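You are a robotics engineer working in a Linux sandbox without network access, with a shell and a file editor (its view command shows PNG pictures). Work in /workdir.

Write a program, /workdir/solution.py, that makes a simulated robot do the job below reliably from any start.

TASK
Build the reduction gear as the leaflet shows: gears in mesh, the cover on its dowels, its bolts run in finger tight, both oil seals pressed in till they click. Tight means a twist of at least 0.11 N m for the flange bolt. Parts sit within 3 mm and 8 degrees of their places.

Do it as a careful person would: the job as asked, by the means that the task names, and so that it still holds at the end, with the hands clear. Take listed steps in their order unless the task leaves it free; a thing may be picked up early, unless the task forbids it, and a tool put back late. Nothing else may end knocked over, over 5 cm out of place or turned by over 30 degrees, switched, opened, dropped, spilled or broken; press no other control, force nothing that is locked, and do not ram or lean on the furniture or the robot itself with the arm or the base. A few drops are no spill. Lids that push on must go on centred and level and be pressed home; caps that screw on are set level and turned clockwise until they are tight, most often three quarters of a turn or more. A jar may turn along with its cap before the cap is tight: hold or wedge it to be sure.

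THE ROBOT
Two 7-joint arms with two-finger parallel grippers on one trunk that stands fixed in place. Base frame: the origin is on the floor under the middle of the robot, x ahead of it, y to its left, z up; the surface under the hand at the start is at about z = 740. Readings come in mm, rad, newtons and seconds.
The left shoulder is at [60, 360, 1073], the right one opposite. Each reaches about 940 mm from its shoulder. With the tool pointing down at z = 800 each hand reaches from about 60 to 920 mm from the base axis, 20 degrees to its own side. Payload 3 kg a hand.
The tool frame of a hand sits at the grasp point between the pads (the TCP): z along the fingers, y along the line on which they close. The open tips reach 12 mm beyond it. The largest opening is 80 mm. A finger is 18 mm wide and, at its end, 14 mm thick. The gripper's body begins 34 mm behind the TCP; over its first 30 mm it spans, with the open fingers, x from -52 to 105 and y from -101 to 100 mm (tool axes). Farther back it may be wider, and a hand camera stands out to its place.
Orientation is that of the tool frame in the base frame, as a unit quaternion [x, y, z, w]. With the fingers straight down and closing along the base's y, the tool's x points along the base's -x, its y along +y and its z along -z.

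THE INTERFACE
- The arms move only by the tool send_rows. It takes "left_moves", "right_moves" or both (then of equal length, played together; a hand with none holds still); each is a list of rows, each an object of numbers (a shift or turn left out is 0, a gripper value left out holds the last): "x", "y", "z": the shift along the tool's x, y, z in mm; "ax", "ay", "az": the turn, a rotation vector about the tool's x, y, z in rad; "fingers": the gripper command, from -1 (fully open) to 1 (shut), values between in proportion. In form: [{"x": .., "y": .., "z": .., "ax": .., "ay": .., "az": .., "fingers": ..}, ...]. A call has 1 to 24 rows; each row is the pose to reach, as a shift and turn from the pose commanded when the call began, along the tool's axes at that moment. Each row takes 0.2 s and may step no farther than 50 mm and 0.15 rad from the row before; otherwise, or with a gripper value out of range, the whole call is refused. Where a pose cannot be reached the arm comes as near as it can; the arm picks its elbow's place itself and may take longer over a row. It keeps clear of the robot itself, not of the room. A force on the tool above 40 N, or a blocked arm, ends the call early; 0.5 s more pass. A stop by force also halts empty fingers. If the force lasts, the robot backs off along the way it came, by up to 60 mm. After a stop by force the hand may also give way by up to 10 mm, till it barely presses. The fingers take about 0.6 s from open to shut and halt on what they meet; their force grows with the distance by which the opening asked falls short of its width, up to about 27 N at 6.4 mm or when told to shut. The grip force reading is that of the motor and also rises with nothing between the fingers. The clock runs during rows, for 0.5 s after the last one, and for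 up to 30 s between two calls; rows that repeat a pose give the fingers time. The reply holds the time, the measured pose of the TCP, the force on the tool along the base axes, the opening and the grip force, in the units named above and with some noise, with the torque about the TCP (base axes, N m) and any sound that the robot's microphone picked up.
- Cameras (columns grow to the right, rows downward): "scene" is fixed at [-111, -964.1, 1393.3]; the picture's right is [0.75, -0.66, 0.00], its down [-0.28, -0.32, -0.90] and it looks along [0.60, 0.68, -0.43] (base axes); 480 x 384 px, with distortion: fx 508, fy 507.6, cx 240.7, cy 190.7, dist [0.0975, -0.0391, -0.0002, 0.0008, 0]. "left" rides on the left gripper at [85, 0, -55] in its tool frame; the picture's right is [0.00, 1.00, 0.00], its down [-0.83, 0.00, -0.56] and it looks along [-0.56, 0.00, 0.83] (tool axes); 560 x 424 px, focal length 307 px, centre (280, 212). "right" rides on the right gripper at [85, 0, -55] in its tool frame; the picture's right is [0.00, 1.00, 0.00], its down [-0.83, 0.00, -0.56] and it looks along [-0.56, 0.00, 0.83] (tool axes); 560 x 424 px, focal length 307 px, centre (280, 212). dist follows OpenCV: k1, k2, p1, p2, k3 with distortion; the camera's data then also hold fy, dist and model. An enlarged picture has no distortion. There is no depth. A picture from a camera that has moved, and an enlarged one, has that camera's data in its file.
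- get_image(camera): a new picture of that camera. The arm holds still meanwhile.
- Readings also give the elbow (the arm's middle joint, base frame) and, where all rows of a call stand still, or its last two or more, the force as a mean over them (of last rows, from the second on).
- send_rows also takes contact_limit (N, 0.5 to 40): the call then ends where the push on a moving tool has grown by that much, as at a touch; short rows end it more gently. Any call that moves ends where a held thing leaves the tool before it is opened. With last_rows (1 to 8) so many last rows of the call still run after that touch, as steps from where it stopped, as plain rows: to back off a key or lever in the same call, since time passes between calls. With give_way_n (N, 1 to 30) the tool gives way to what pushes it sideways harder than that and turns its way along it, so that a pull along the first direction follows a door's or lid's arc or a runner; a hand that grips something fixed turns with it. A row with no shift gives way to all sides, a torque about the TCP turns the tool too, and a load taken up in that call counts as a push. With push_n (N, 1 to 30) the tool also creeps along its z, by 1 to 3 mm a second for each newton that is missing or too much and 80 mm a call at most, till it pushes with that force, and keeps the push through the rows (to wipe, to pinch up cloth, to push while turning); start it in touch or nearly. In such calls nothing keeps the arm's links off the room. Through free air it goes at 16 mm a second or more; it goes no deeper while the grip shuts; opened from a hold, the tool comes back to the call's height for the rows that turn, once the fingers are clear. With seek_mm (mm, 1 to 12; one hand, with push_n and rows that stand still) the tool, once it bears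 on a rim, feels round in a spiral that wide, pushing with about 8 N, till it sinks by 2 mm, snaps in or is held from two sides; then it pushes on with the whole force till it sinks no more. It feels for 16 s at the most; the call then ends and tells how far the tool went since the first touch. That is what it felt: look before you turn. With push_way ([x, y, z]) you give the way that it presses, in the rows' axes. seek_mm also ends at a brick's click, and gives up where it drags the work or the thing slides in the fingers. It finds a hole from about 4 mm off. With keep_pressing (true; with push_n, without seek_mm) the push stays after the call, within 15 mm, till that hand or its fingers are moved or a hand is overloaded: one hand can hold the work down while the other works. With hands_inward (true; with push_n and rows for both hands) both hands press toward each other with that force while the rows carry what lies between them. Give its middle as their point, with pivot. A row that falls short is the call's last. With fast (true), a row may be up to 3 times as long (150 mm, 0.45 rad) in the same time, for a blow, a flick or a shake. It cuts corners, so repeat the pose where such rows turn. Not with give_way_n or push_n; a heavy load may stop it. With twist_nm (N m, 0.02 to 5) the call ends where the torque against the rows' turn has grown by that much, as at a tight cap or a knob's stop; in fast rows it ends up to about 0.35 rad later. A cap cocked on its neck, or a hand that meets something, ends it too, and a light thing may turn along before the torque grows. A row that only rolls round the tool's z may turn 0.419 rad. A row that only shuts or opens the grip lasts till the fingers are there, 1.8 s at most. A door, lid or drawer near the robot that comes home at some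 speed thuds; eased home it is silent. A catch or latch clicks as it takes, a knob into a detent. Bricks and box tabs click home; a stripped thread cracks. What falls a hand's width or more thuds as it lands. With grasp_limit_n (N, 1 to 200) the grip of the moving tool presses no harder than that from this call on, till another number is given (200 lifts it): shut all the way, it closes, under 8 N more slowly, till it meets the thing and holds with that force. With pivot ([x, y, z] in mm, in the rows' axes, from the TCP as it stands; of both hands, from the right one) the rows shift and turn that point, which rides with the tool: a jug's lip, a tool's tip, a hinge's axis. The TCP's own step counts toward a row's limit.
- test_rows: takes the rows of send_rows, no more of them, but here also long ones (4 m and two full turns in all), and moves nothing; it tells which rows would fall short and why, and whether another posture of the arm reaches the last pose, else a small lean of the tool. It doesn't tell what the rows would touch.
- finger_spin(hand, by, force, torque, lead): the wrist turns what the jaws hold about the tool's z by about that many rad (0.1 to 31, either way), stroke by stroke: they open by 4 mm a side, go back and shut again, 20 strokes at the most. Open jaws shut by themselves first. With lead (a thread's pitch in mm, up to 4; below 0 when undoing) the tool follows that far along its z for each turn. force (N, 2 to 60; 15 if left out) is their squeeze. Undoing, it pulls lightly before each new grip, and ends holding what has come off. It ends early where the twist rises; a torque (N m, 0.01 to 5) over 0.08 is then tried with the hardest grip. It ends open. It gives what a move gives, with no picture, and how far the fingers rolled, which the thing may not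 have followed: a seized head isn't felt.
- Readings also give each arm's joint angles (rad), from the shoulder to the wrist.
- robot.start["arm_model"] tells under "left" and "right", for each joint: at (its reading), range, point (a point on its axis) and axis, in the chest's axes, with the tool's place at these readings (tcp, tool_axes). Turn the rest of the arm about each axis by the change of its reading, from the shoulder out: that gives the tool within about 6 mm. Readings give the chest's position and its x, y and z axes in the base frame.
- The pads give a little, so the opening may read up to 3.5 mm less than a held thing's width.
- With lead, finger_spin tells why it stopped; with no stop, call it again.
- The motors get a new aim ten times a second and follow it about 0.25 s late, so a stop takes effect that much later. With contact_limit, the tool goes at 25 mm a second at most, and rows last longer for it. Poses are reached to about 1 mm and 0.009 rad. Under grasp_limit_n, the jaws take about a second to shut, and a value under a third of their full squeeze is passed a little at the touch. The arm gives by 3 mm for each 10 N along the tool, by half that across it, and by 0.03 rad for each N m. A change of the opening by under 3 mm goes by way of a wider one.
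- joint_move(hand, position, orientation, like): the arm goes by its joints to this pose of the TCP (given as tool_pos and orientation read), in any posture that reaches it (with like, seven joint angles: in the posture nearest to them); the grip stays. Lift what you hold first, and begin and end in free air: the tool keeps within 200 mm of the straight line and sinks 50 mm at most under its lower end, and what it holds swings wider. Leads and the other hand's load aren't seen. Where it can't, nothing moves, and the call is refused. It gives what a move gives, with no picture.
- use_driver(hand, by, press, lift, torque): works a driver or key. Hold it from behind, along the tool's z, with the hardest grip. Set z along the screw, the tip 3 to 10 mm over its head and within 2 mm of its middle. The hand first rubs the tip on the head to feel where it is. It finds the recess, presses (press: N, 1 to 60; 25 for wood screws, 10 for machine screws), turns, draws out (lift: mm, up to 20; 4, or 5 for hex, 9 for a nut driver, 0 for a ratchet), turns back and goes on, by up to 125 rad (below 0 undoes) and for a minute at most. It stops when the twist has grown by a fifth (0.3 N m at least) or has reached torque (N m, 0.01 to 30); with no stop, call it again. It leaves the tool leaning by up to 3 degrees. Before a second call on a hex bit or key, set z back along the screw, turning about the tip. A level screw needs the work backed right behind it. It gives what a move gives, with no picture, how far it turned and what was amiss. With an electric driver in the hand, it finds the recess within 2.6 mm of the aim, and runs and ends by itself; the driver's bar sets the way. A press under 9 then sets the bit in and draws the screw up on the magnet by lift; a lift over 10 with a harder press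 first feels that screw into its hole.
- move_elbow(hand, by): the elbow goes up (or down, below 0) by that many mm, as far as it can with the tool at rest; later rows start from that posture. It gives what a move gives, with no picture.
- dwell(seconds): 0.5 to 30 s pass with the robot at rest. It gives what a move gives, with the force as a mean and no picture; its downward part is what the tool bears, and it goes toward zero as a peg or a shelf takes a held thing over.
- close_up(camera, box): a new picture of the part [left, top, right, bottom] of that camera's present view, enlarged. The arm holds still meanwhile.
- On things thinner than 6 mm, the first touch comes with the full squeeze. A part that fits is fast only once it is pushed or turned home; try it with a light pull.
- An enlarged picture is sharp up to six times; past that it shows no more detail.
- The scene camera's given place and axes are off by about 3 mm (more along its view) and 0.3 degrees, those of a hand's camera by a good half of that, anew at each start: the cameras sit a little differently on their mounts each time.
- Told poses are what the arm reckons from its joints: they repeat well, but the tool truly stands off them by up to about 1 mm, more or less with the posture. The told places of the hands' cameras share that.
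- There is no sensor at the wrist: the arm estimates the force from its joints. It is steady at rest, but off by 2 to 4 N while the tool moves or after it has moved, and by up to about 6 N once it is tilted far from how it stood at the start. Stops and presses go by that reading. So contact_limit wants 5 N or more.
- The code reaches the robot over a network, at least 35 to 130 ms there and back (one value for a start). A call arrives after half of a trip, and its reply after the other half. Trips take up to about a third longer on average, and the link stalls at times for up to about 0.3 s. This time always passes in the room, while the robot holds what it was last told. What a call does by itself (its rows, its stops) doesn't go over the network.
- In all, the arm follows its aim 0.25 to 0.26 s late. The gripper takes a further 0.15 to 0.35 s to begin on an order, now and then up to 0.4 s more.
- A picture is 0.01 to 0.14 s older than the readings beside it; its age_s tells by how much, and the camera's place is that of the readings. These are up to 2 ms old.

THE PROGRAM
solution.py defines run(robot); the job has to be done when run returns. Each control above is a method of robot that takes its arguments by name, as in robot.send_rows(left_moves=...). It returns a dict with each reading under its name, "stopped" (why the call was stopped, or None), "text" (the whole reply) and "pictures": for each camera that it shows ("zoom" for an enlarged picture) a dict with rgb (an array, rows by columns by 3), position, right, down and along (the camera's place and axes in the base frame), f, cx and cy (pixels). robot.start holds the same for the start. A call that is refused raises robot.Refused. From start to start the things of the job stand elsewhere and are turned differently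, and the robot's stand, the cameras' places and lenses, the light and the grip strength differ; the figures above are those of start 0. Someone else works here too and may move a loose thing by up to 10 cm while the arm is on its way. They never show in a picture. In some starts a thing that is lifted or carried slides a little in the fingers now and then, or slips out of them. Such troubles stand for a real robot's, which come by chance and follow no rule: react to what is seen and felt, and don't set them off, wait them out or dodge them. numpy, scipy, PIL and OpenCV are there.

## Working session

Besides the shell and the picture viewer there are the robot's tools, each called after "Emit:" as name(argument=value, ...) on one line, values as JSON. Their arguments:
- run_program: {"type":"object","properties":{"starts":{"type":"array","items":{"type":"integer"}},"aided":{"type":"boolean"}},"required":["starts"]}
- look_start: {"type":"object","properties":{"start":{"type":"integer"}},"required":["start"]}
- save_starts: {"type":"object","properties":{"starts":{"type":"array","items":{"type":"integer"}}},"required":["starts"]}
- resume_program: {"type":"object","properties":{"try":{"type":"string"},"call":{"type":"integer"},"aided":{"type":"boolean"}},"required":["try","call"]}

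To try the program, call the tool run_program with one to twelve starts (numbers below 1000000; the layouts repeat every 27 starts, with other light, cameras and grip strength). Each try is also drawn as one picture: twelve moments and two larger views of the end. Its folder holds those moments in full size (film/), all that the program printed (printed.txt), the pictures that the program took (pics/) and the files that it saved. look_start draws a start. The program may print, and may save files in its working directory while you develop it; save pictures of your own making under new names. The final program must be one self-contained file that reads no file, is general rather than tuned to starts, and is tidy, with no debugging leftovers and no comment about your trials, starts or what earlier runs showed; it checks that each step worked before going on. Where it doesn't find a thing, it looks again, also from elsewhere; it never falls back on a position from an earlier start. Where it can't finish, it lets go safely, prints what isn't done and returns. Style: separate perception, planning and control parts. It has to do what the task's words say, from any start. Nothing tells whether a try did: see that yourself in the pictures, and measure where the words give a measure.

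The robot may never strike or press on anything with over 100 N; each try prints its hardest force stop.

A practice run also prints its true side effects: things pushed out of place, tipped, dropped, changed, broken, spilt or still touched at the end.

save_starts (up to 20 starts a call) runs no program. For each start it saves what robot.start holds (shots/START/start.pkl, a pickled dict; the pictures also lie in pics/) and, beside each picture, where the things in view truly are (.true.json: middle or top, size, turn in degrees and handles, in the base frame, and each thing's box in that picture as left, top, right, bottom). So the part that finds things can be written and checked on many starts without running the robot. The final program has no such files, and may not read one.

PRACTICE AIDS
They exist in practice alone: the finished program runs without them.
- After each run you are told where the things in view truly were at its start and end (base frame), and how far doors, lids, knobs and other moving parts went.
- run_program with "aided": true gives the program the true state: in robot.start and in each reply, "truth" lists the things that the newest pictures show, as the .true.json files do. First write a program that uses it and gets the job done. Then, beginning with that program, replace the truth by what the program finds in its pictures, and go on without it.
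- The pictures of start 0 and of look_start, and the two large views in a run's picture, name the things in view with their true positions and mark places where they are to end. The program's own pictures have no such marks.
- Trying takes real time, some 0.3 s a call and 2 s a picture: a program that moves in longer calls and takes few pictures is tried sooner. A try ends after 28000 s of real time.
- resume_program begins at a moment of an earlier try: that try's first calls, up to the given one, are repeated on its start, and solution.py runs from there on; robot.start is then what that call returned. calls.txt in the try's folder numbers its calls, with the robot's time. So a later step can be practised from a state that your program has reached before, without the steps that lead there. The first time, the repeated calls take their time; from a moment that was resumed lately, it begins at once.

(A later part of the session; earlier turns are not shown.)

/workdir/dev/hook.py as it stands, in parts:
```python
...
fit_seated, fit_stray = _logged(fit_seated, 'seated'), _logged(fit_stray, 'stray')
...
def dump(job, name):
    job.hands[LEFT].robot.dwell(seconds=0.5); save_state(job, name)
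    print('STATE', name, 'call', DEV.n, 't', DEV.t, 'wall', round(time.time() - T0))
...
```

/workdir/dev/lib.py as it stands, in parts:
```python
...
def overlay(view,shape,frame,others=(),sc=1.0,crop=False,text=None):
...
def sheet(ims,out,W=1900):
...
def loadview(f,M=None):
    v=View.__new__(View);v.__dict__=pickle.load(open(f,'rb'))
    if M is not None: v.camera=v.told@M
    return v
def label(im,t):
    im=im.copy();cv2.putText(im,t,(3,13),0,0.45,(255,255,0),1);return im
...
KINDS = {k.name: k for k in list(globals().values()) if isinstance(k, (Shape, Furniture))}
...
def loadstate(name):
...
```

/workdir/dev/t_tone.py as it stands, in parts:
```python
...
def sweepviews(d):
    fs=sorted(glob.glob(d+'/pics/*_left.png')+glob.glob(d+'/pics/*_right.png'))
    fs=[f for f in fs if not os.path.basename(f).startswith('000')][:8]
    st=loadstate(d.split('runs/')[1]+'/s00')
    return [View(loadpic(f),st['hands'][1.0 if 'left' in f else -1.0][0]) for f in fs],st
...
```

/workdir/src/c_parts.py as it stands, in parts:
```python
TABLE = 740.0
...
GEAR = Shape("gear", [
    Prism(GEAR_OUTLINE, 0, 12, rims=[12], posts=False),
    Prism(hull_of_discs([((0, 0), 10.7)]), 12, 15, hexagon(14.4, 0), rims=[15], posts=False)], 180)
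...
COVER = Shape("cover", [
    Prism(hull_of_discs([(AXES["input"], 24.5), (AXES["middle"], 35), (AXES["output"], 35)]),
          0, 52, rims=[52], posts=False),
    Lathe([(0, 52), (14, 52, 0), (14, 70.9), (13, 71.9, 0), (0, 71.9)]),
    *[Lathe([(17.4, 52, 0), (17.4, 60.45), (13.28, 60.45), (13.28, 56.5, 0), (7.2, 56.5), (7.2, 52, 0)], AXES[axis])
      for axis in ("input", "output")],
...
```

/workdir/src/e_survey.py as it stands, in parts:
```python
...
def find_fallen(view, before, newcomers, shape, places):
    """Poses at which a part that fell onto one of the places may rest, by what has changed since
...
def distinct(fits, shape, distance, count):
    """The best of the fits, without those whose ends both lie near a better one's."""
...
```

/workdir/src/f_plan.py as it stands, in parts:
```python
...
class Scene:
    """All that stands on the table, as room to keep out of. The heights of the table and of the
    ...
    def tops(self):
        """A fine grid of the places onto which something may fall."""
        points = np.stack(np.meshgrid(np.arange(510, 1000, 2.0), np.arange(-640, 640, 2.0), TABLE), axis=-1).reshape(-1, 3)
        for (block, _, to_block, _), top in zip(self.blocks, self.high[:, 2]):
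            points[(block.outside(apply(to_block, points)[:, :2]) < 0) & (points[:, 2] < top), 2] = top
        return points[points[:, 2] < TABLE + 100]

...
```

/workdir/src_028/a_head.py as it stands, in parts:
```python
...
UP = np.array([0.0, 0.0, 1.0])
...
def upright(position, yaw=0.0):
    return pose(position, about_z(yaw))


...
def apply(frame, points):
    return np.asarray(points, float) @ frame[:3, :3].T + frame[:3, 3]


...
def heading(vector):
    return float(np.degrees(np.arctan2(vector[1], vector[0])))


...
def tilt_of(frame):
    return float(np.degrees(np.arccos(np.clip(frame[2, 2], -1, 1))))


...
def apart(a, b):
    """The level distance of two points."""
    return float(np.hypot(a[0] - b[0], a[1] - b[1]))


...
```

Emit:
resume_program(try="028_start40", call=133)

```text
start 40: the program ran to its end; ended at 332 s after 48 calls; force stops 0; side effects: none; picture: runs/032_start40/film.png
truly, at the start (base frame, mm): shaft bearing middle [584.0, 61.0, 745.0], turned -108.0 degrees; shaft bearing middle [612.0, 117.0, 745.0], turned -86.0 degrees; shaft bearing middle [647.0, 245.0, 745.0], turned -73.0 degrees; shaft bearing middle [660.0, 180.0, 745.0], turned -73.0 degrees; shaft bearing middle [735.0, 253.0, 745.0], turned -90.0 degrees; shaft bearing middle [602.0, 171.0, 745.0], turned -91.0 degrees; long pinion shaft middle [804.0, 304.0, 788.0], turned -87.0 degrees; short pinion shaft middle [810.0, 180.0, 771.0], turned -87.0 degrees; output shaft middle [807.0, 242.0, 788.0], turned -87.0 degrees; large gear middle [675.0, 387.0, 747.0], turned -117.0 degrees; large gear middle [915.0, 415.0, 747.0], turned -79.0 degrees; spacer sleeve middle [800.0, -382.0, 747.0], turned -95.0 degrees; gear cover middle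 [854.0, -254.0, 776.0], turned -120.0 degrees; dowel pin middle [700.0, -180.0, 758.0], turned -117.0 degrees; dowel pin middle [680.0, -219.0, 758.0], turned -117.0 degrees; flange bolt middle [723.0, -329.0, 779.0], turned -97.0 degrees
truly, at the end (base frame, mm): shaft bearing middle [584.0, 61.0, 745.0], turned -108.0 degrees; shaft bearing middle [605.0, 121.0, 745.0], turned -87.0 degrees; shaft bearing middle [647.0, 245.0, 745.0], turned -73.0 degrees; shaft bearing middle [660.0, 180.0, 745.0], turned -73.0 degrees; shaft bearing middle [735.0, 253.0, 745.0], turned -90.0 degrees; shaft bearing middle [602.0, 171.0, 745.0], turned -91.0 degrees; long pinion shaft middle [637.0, 120.0, 753.0], turned 129.0 degrees; short pinion shaft middle [863.0, 101.0, 761.0], turned -63.0 degrees; output shaft middle [835.0, 104.0, 756.0], turned 15.0 degrees; large gear middle [675.0, 387.0, 747.0], turned -117.0 degrees; large gear middle [915.0, 415.0, 747.0], turned -79.0 degrees; spacer sleeve middle [807.0, -184.0, 747.0], turned -111.0 degrees; gear cover middle [854.0, -254.0, 776.0], turned -120.0 degrees; dowel pin middle [789.0, 34.0, 763.0], turned -113.0 degrees; dowel pin middle [714.0, -93.0, 754.0], turned -174.0 degrees; flange bolt middle [787.0, -110.0, 760.0], turned -22.0 degrees
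```

```bash
cd /workdir/dev && cat > t_guess.py <<'EOF'
# cache the guesses of find_fallen for the 028 drops
from lib import *
from t_tone import sweepviews
for run in sys.argv[1:]:
    st=loadstate(f'{run}/dropped')
    V=[loadview(f'/workdir/runs/{run}/sweep{s}_{k}.pkl') for s in ('left','right') for k in range(4)]
    R,_=sweepviews(f'/workdir/runs/{run}')
    places=Scene(st['things']).tops();out=[]
    d=[x for x in glob.glob(f'/workdir/runs/0[23]*_{run[4:]}') if os.path.exists(x+'/close.json')][0]
    for c in json.load(open(d+'/close.json')):
        shape=KINDS[c['shape']];P=places[np.hypot(*(places[:,:2]-c['centre'][:2]).T)<30]
        F=[]
        for k in (range(4) if c['centre'][1]>-20 else range(4,8)): F+=find_fallen(V[k],R[k],[],shape,P)
        out.append([(f.frame,f.score) for f in distinct(F,shape,10,60)])
    pickle.dump(out,open(d+'/guesses.pkl','wb'))
    print(run,[len(o) for o in out],flush=True)
EOF
cat > t_close.py <<'EOF'
from lib import *
import time
ims=[]
for d in sys.argv[2:]:
    d='/workdir/runs/'+d
    G=pickle.load(open(d+'/guesses.pkl','rb'))
    for i,(c,g) in enumerate(zip(json.load(open(d+'/close.json')),G)):
        shape=KINDS[c['shape']];V=[loadview(f'{d}/close{i}_{k}.pkl') for k in range(2)]
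        guesses=[f for f,s in g[:int(os.environ.get('N',5))]]
        if not guesses:
            guesses=[upright(np.array(c['aim'])*(1,1,0)+UP*TABLE,c['yaw'])]
            if shape in (COVER,GEAR):
                st=loadstate('028_'+d.split('_')[-1]+'/dropped');guesses=[min((t for t in st['things'] if t.kind is shape),key=lambda t:apart(t.foot,c['centre'])).frame]
        t=time.time();f=fit_stray(V,shape,guesses);t=time.time()-t
        m=apply(f.frame,shape.middle)
        txt=f"{d[-2:]}.{i} {shape.name[:12]} {f.score:.2f} t{tilt_of(f.frame):.0f}/{c['tilt']}"
        print(txt,'err',m-c['centre'],f'{t:.0f}s',len(guesses),flush=True)
        ims.append(label(cv2.resize(overlay(V[0],shape.rough,f.frame),None,fx=.55,fy=.55,interpolation=cv2.INTER_AREA),txt))
sheet(ims,sys.argv[1],1550)
EOF
(python t_guess.py 028_start35 028_start36 && python t_close.py a.png 030_start35 031_start36) > /tmp/a.txt 2>&1 &
python t_guess.py 028_start39 028_start40 && python t_close.py b.png 029_start39 032_start40; wait; cat /tmp/a.txt
```

```text
028_start39 [0, 55, 60, 60, 0, 47, 0, 39, 33, 60]
028_start40 [0, 58, 54, 59, 0, 36, 0, 32, 37, 60]
39.0 bearing 0.76 t0/0 err [ 0.09 -0.06  0.37] 2s 1
39.1 long pinion  0.60 t99/99 err [-0.38 -0.49  0.38] 43s 5
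39.2 short pinion 0.28 t36/95 err [ 8.35  8.14 -8.03] 28s 5
39.3 output shaft 0.52 t77/77 err [ 0.73 -0.56  0.59] 41s 5
39.4 gear 0.70 t0/0 err [ 0.15 -0.24  0.75] 22s 1
39.5 sleeve 0.72 t0/0 err [0.3  0.07 0.4 ] 9s 5
39.6 cover 0.78 t0/0 err [3.37 4.92 0.28] 8s 1
39.7 dowel 0.40 t87/0 err [ 12.54 -31.91   0.33] 3s 5
39.8 dowel 0.74 t90/90 err [ 1.21 -0.39  0.08] 3s 5
39.9 bolt 0.64 t65/65 err [ 0.43 -0.37  0.45] 35s 5
40.0 bearing 0.68 t1/0 err [-0.15  0.1   0.27] 2s 1
40.1 long pinion  0.49 t102/99 err [-0.83 -0.71 -0.72] 45s 5
40.2 short pinion 0.45 t113/113 err [-0.48  0.44  1.01] 27s 5
40.3 output shaft 0.49 t92/90 err [ 0.03  0.56 -0.03] 40s 5
40.4 gear 0.72 t1/0 err [-0.52  0.47  0.69] 27s 1
40.5 sleeve 0.64 t0/0 err [ 0.1   0.07 -0.01] 8s 5
40.6 cover 0.78 t1/0 err [4.78 2.55 1.12] 8s 1
40.7 dowel 0.58 t90/90 err [0.2  0.59 0.26] 4s 5
40.8 dowel 0.47 t127/90 err [-0.43 -3.81 -9.28] 4s 5
40.9 bolt 0.61 t65/64 err [-0.18 -0.65  0.55] 35s 5
028_start35 [0, 60, 50, 30, 0, 0, 29, 45, 49, 60, 27]
028_start36 [0, 56, 48, 55, 0, 60, 0, 44, 40, 30]
35.0 bearing 0.79 t0/0 err [ 0.18  0.91 -0.11] 2s 1
35.1 long pinion  0.55 t95/95 err [0.96 1.13 0.37] 46s 5
35.2 short pinion 0.47 t93/93 err [-1.06  0.03 -1.02] 27s 5
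35.3 output shaft 0.62 t93/93 err [ 0.32  0.58 -0.22] 40s 5
35.4 gear 0.70 t0/0 err [-0.36  0.71  0.46] 29s 1
35.5 cover 0.76 t0/0 err [0.71 6.41 0.67] 7s 1
35.6 dowel 0.70 t90/90 err [-0.06  0.15 -0.47] 4s 5
35.7 dowel 0.49 t88/90 err [-0.   -1.04 -0.12] 5s 5
35.8 bolt 0.64 t90/90 err [-0.27  0.83  0.04] 37s 5
35.9 bolt 0.60 t79/79 err [-1.23  1.12 -1.66] 38s 5
35.10 sleeve 0.73 t0/0 err [-0.41 -0.22  0.18] 8s 5
36.0 bearing 0.80 t0/0 err [ 0.14  0.69 -0.03] 2s 1
36.1 long pinion  0.55 t97/98 err [-0.12  0.36 -0.32] 39s 5
36.2 short pinion 0.45 t105/106 err [ 0.2   0.08 -0.11] 25s 5
36.3 output shaft 0.60 t90/90 err [ 0.44  0.01 -0.73] 40s 5
36.4 gear 0.73 t0/0 err [0.15 0.72 0.69] 26s 1
36.5 sleeve 0.60 t0/180 err [-0.87  0.12  0.85] 8s 5
36.6 cover 0.77 t0/0 err [2.31 4.74 1.23] 9s 1
36.7 dowel 0.35 t90/20 err [28.23 10.69 13.94] 4s 5
36.8 dowel 0.68 t92/90 err [-0.99 -0.49  0.42] 4s 5
36.9 bolt 0.62 t86/85 err [-0.05  0.15 -0.83] 35s 5
```

View /workdir/dev/b.png

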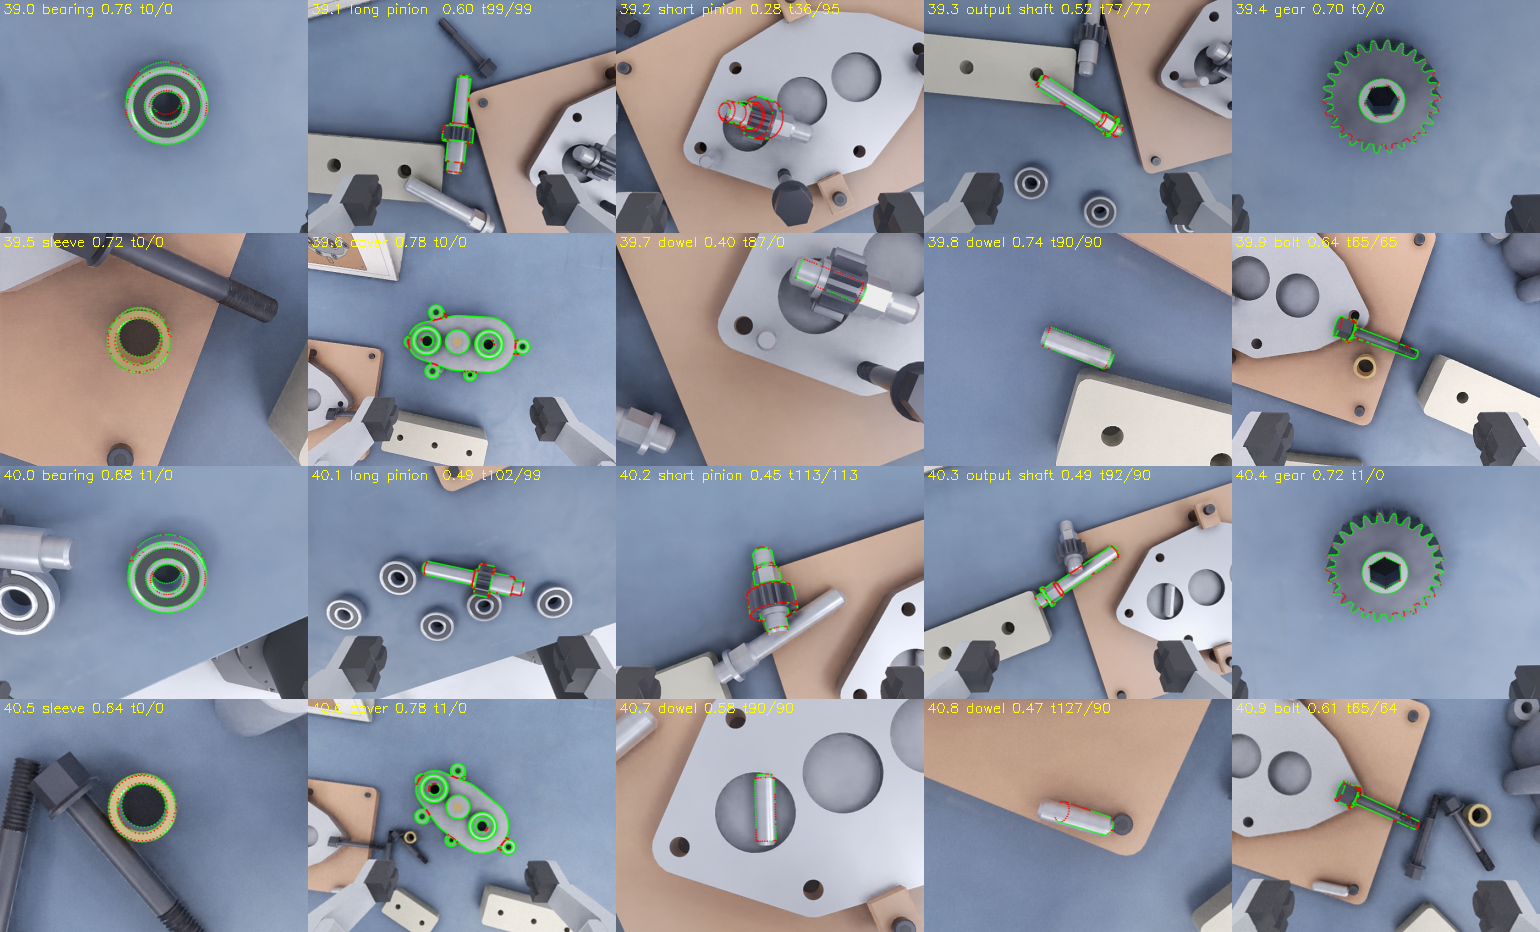

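View /workdir/dev/a.png

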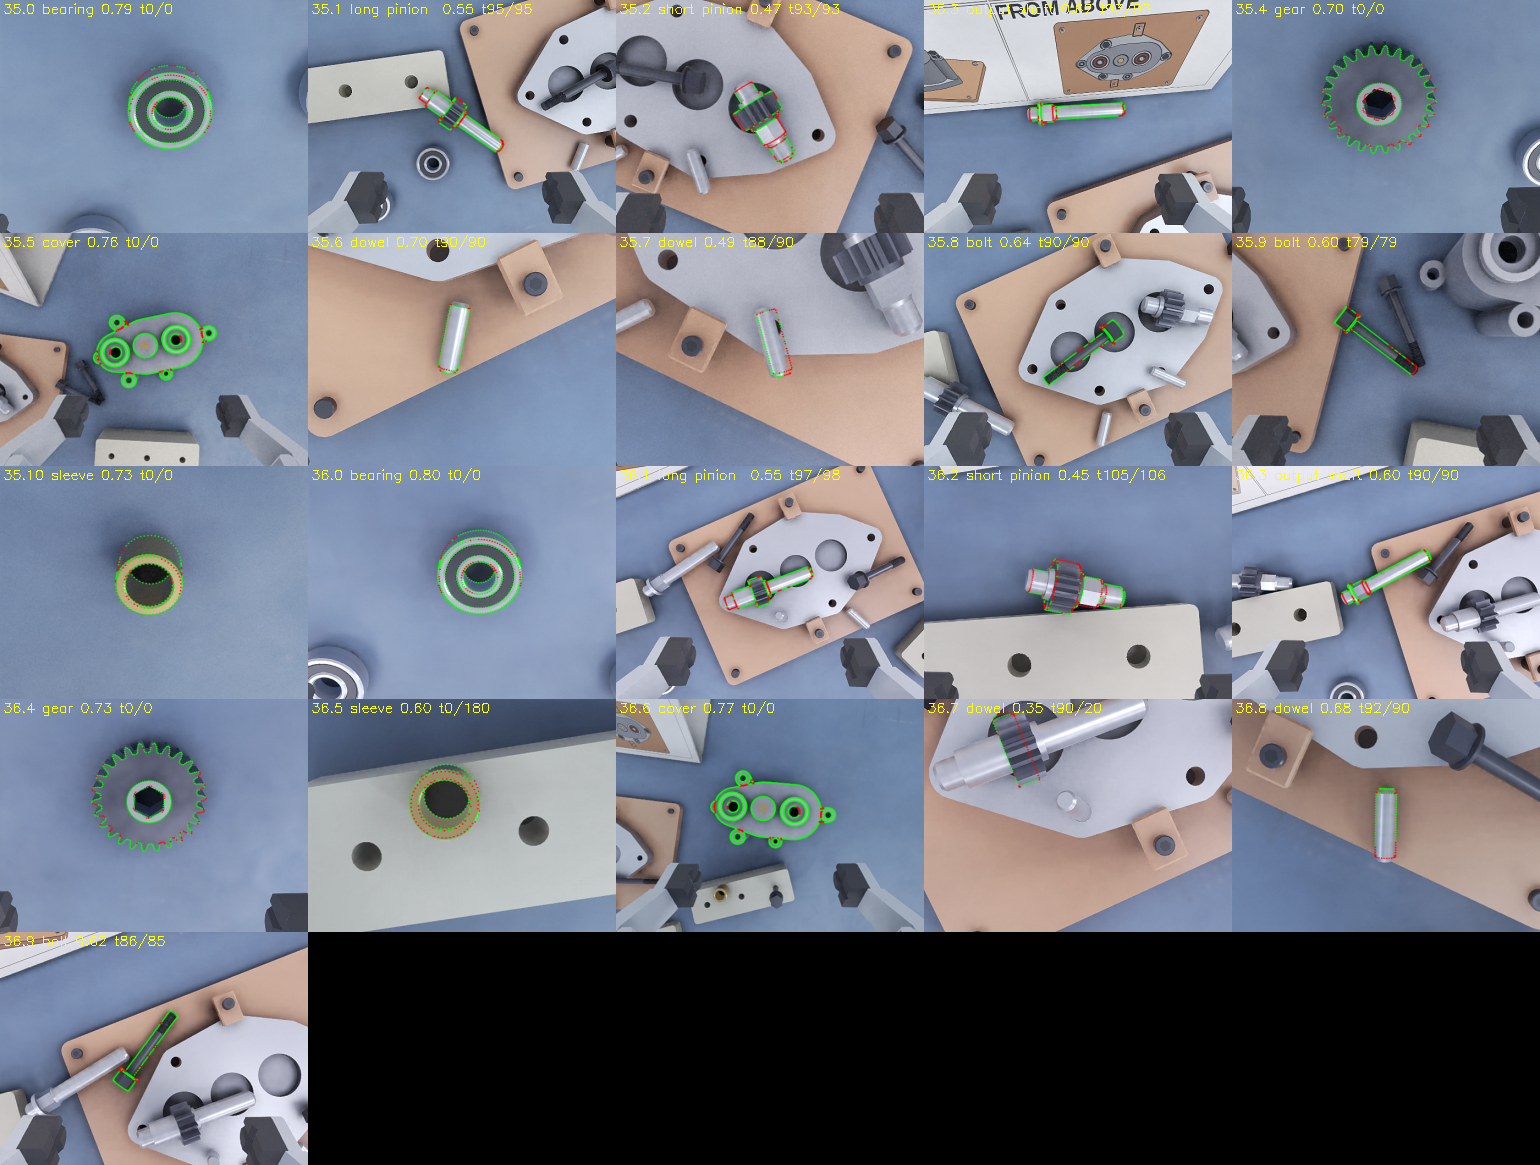

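```bash
cd /workdir/dev && python - <<'EOF'
from lib import *
for d,i in (('029_start39',2),('029_start39',7),('031_start36',7),('032_start40',8),('030_start35',2),('032_start40',2)):
    d='/workdir/runs/'+d;c=json.load(open(d+'/close.json'))[i];g=pickle.load(open(d+'/guesses.pkl','rb'))[i];sh=KINDS[c['shape']]
    print(d[-2:],i,c['shape'],c['centre'],c['tilt'])
    for f,s in g[:14]: print('    ',f'{s:.2f}',(apply(f,sh.middle)-c['centre']).round(0),f't{tilt_of(f):.0f} h{heading(f[:3,2]):.0f}')
EOF
```

```text
39 2 short pinion shaft [786.0, 24.0, 773.0] 95
     0.52 [14. 10.  4.] t0 h0
     0.52 [-22.   8.   4.] t42 h129
     0.52 [8. 8. 4.] t42 h61
     0.52 [ 2. 18.  4.] t0 h0
     0.51 [-2. 18.  4.] t42 h53
     0.50 [-6. 12.  4.] t42 h136
     0.50 [ 2. 14.  4.] t112 h-49
     0.50 [2. 6. 4.] t112 h-133
     0.48 [-8. 14.  4.] t90 h-19
     0.48 [ 0. 26.  4.] t42 h-178
     0.48 [10. 10.  4.] t42 h-155
     0.48 [-10. -14.   4.] t42 h136
     0.48 [ 4. 20.  4.] t42 h-19
     0.47 [2. 6. 4.] t42 h76
39 7 dowel [781.0, 65.0, 778.0] 0
     0.73 [  7. -25. -10.] t90 h48
     0.71 [  9. -25. -10.] t90 h-132
     0.67 [  3. -29. -10.] t42 h-168
     0.66 [ 11. -21. -10.] t42 h48
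     0.65 [  3. -29. -10.] t42 h72
     0.64 [  1.   3. -10.] t0 h0
     0.62 [ -1. -21. -10.] t0 h0
     0.61 [  7. -15. -10.] t42 h168
     0.58 [ -1. -19. -10.] t42 h-168
     0.57 [  9. -25. -10.] t0 h0
     0.57 [ -7. -11. -10.] t42 h60
     0.57 [  3. -25. -10.] t112 h-120
     0.57 [ -1. -19. -10.] t90 h72
     0.55 [ -1. -21. -10.] t42 h60
36 7 dowel [756.0, 31.0, 773.0] 20
     0.65 [24. 15. -5.] t112 h-72
     0.64 [22. -5. -5.] t42 h120
     0.63 [20.  9. -5.] t42 h84
     0.63 [24. 11. -5.] t42 h120
     0.58 [28.  7. -5.] t90 h0
     0.58 [22. -7. -5.] t112 h-84
     0.58 [20.  9. -5.] t0 h0
     0.58 [24.  7. -5.] t42 h-144
     0.57 [22.  1. -5.] t90 h60
     0.57 [22. 13. -5.] t42 h-108
     0.55 [26.  9. -5.] t112 h-108
     0.54 [ 26. -13.  -5.] t112 h60
     0.53 [16. 13. -5.] t90 h-120
     0.52 [28.  1. -5.] t90 h84
40 8 dowel [714.0, -93.0, 754.0] 90
     0.70 [0. 1. 1.] t112 h96
     0.68 [-2. -3.  1.] t42 h-60
     0.68 [ 0. -1.  1.] t112 h-84
     0.65 [-2.  1.  1.] t68 h96
     0.61 [-2.  1.  1.] t68 h-84
     0.51 [-2.  7.  1.] t42 h-96
     0.50 [-2.  7.  1.] t42 h108
     0.49 [-2. -3.  1.] t42 h120
     0.45 [ 0. -9.  1.] t68 h-84
     0.43 [-2. -7.  1.] t42 h60
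     0.40 [-2.  9.  1.] t90 h96
     0.40 [  0. -11.   1.] t42 h-36
     0.37 [ 0. -7.  1.] t112 h120
     0.36 [-4.  9.  1.] t0 h0
35 2 short pinion shaft [785.0, -48.0, 773.0] 93
     0.55 [-1. 14.  4.] t42 h-148
     0.54 [3. 6. 4.] t42 h-49
     0.51 [7. 8. 4.] t42 h-80
     0.50 [-3.  4.  4.] t42 h-133
     0.49 [-5. -4.  4.] t68 h-133
     0.48 [1. 8. 4.] t42 h-178
     0.48 [5. 6. 4.] t42 h-110
     0.47 [1. 4. 4.] t42 h38
     0.47 [5. 0. 4.] t0 h0
     0.46 [-7. 12.  4.] t42 h-125
     0.46 [-1.  8.  4.] t68 h-133
     0.46 [ 1. -2.  4.] t42 h-148
     0.46 [-1. -4.  4.] t90 h-140
     0.46 [-5. -8.  4.] t42 h23
40 2 short pinion shaft [863.0, 101.0, 761.0] 113
     0.62 [-17.   1.   3.] t0 h0
     0.60 [-13.   1.   3.] t42 h174
     0.58 [-3.  1.  9.] t112 h-12
     0.53 [-5.  1.  9.] t42 h-4
     0.52 [-13.  -1.   3.] t42 h0
     0.49 [-19.   1.   3.] t42 h-102
     0.49 [-7. -3.  3.] t0 h0
     0.48 [-13.  -3.   3.] t90 h0
     0.48 [-15.   5.   3.] t42 h-155
     0.47 [-15.   1.   3.] t42 h-125
     0.47 [-7.  5.  3.] t42 h-171
     0.47 [-5.  1.  9.] t42 h167
     0.46 [-11.   7.   3.] t42 h-34
     0.46 [-11.   1.   3.] t68 h174
```

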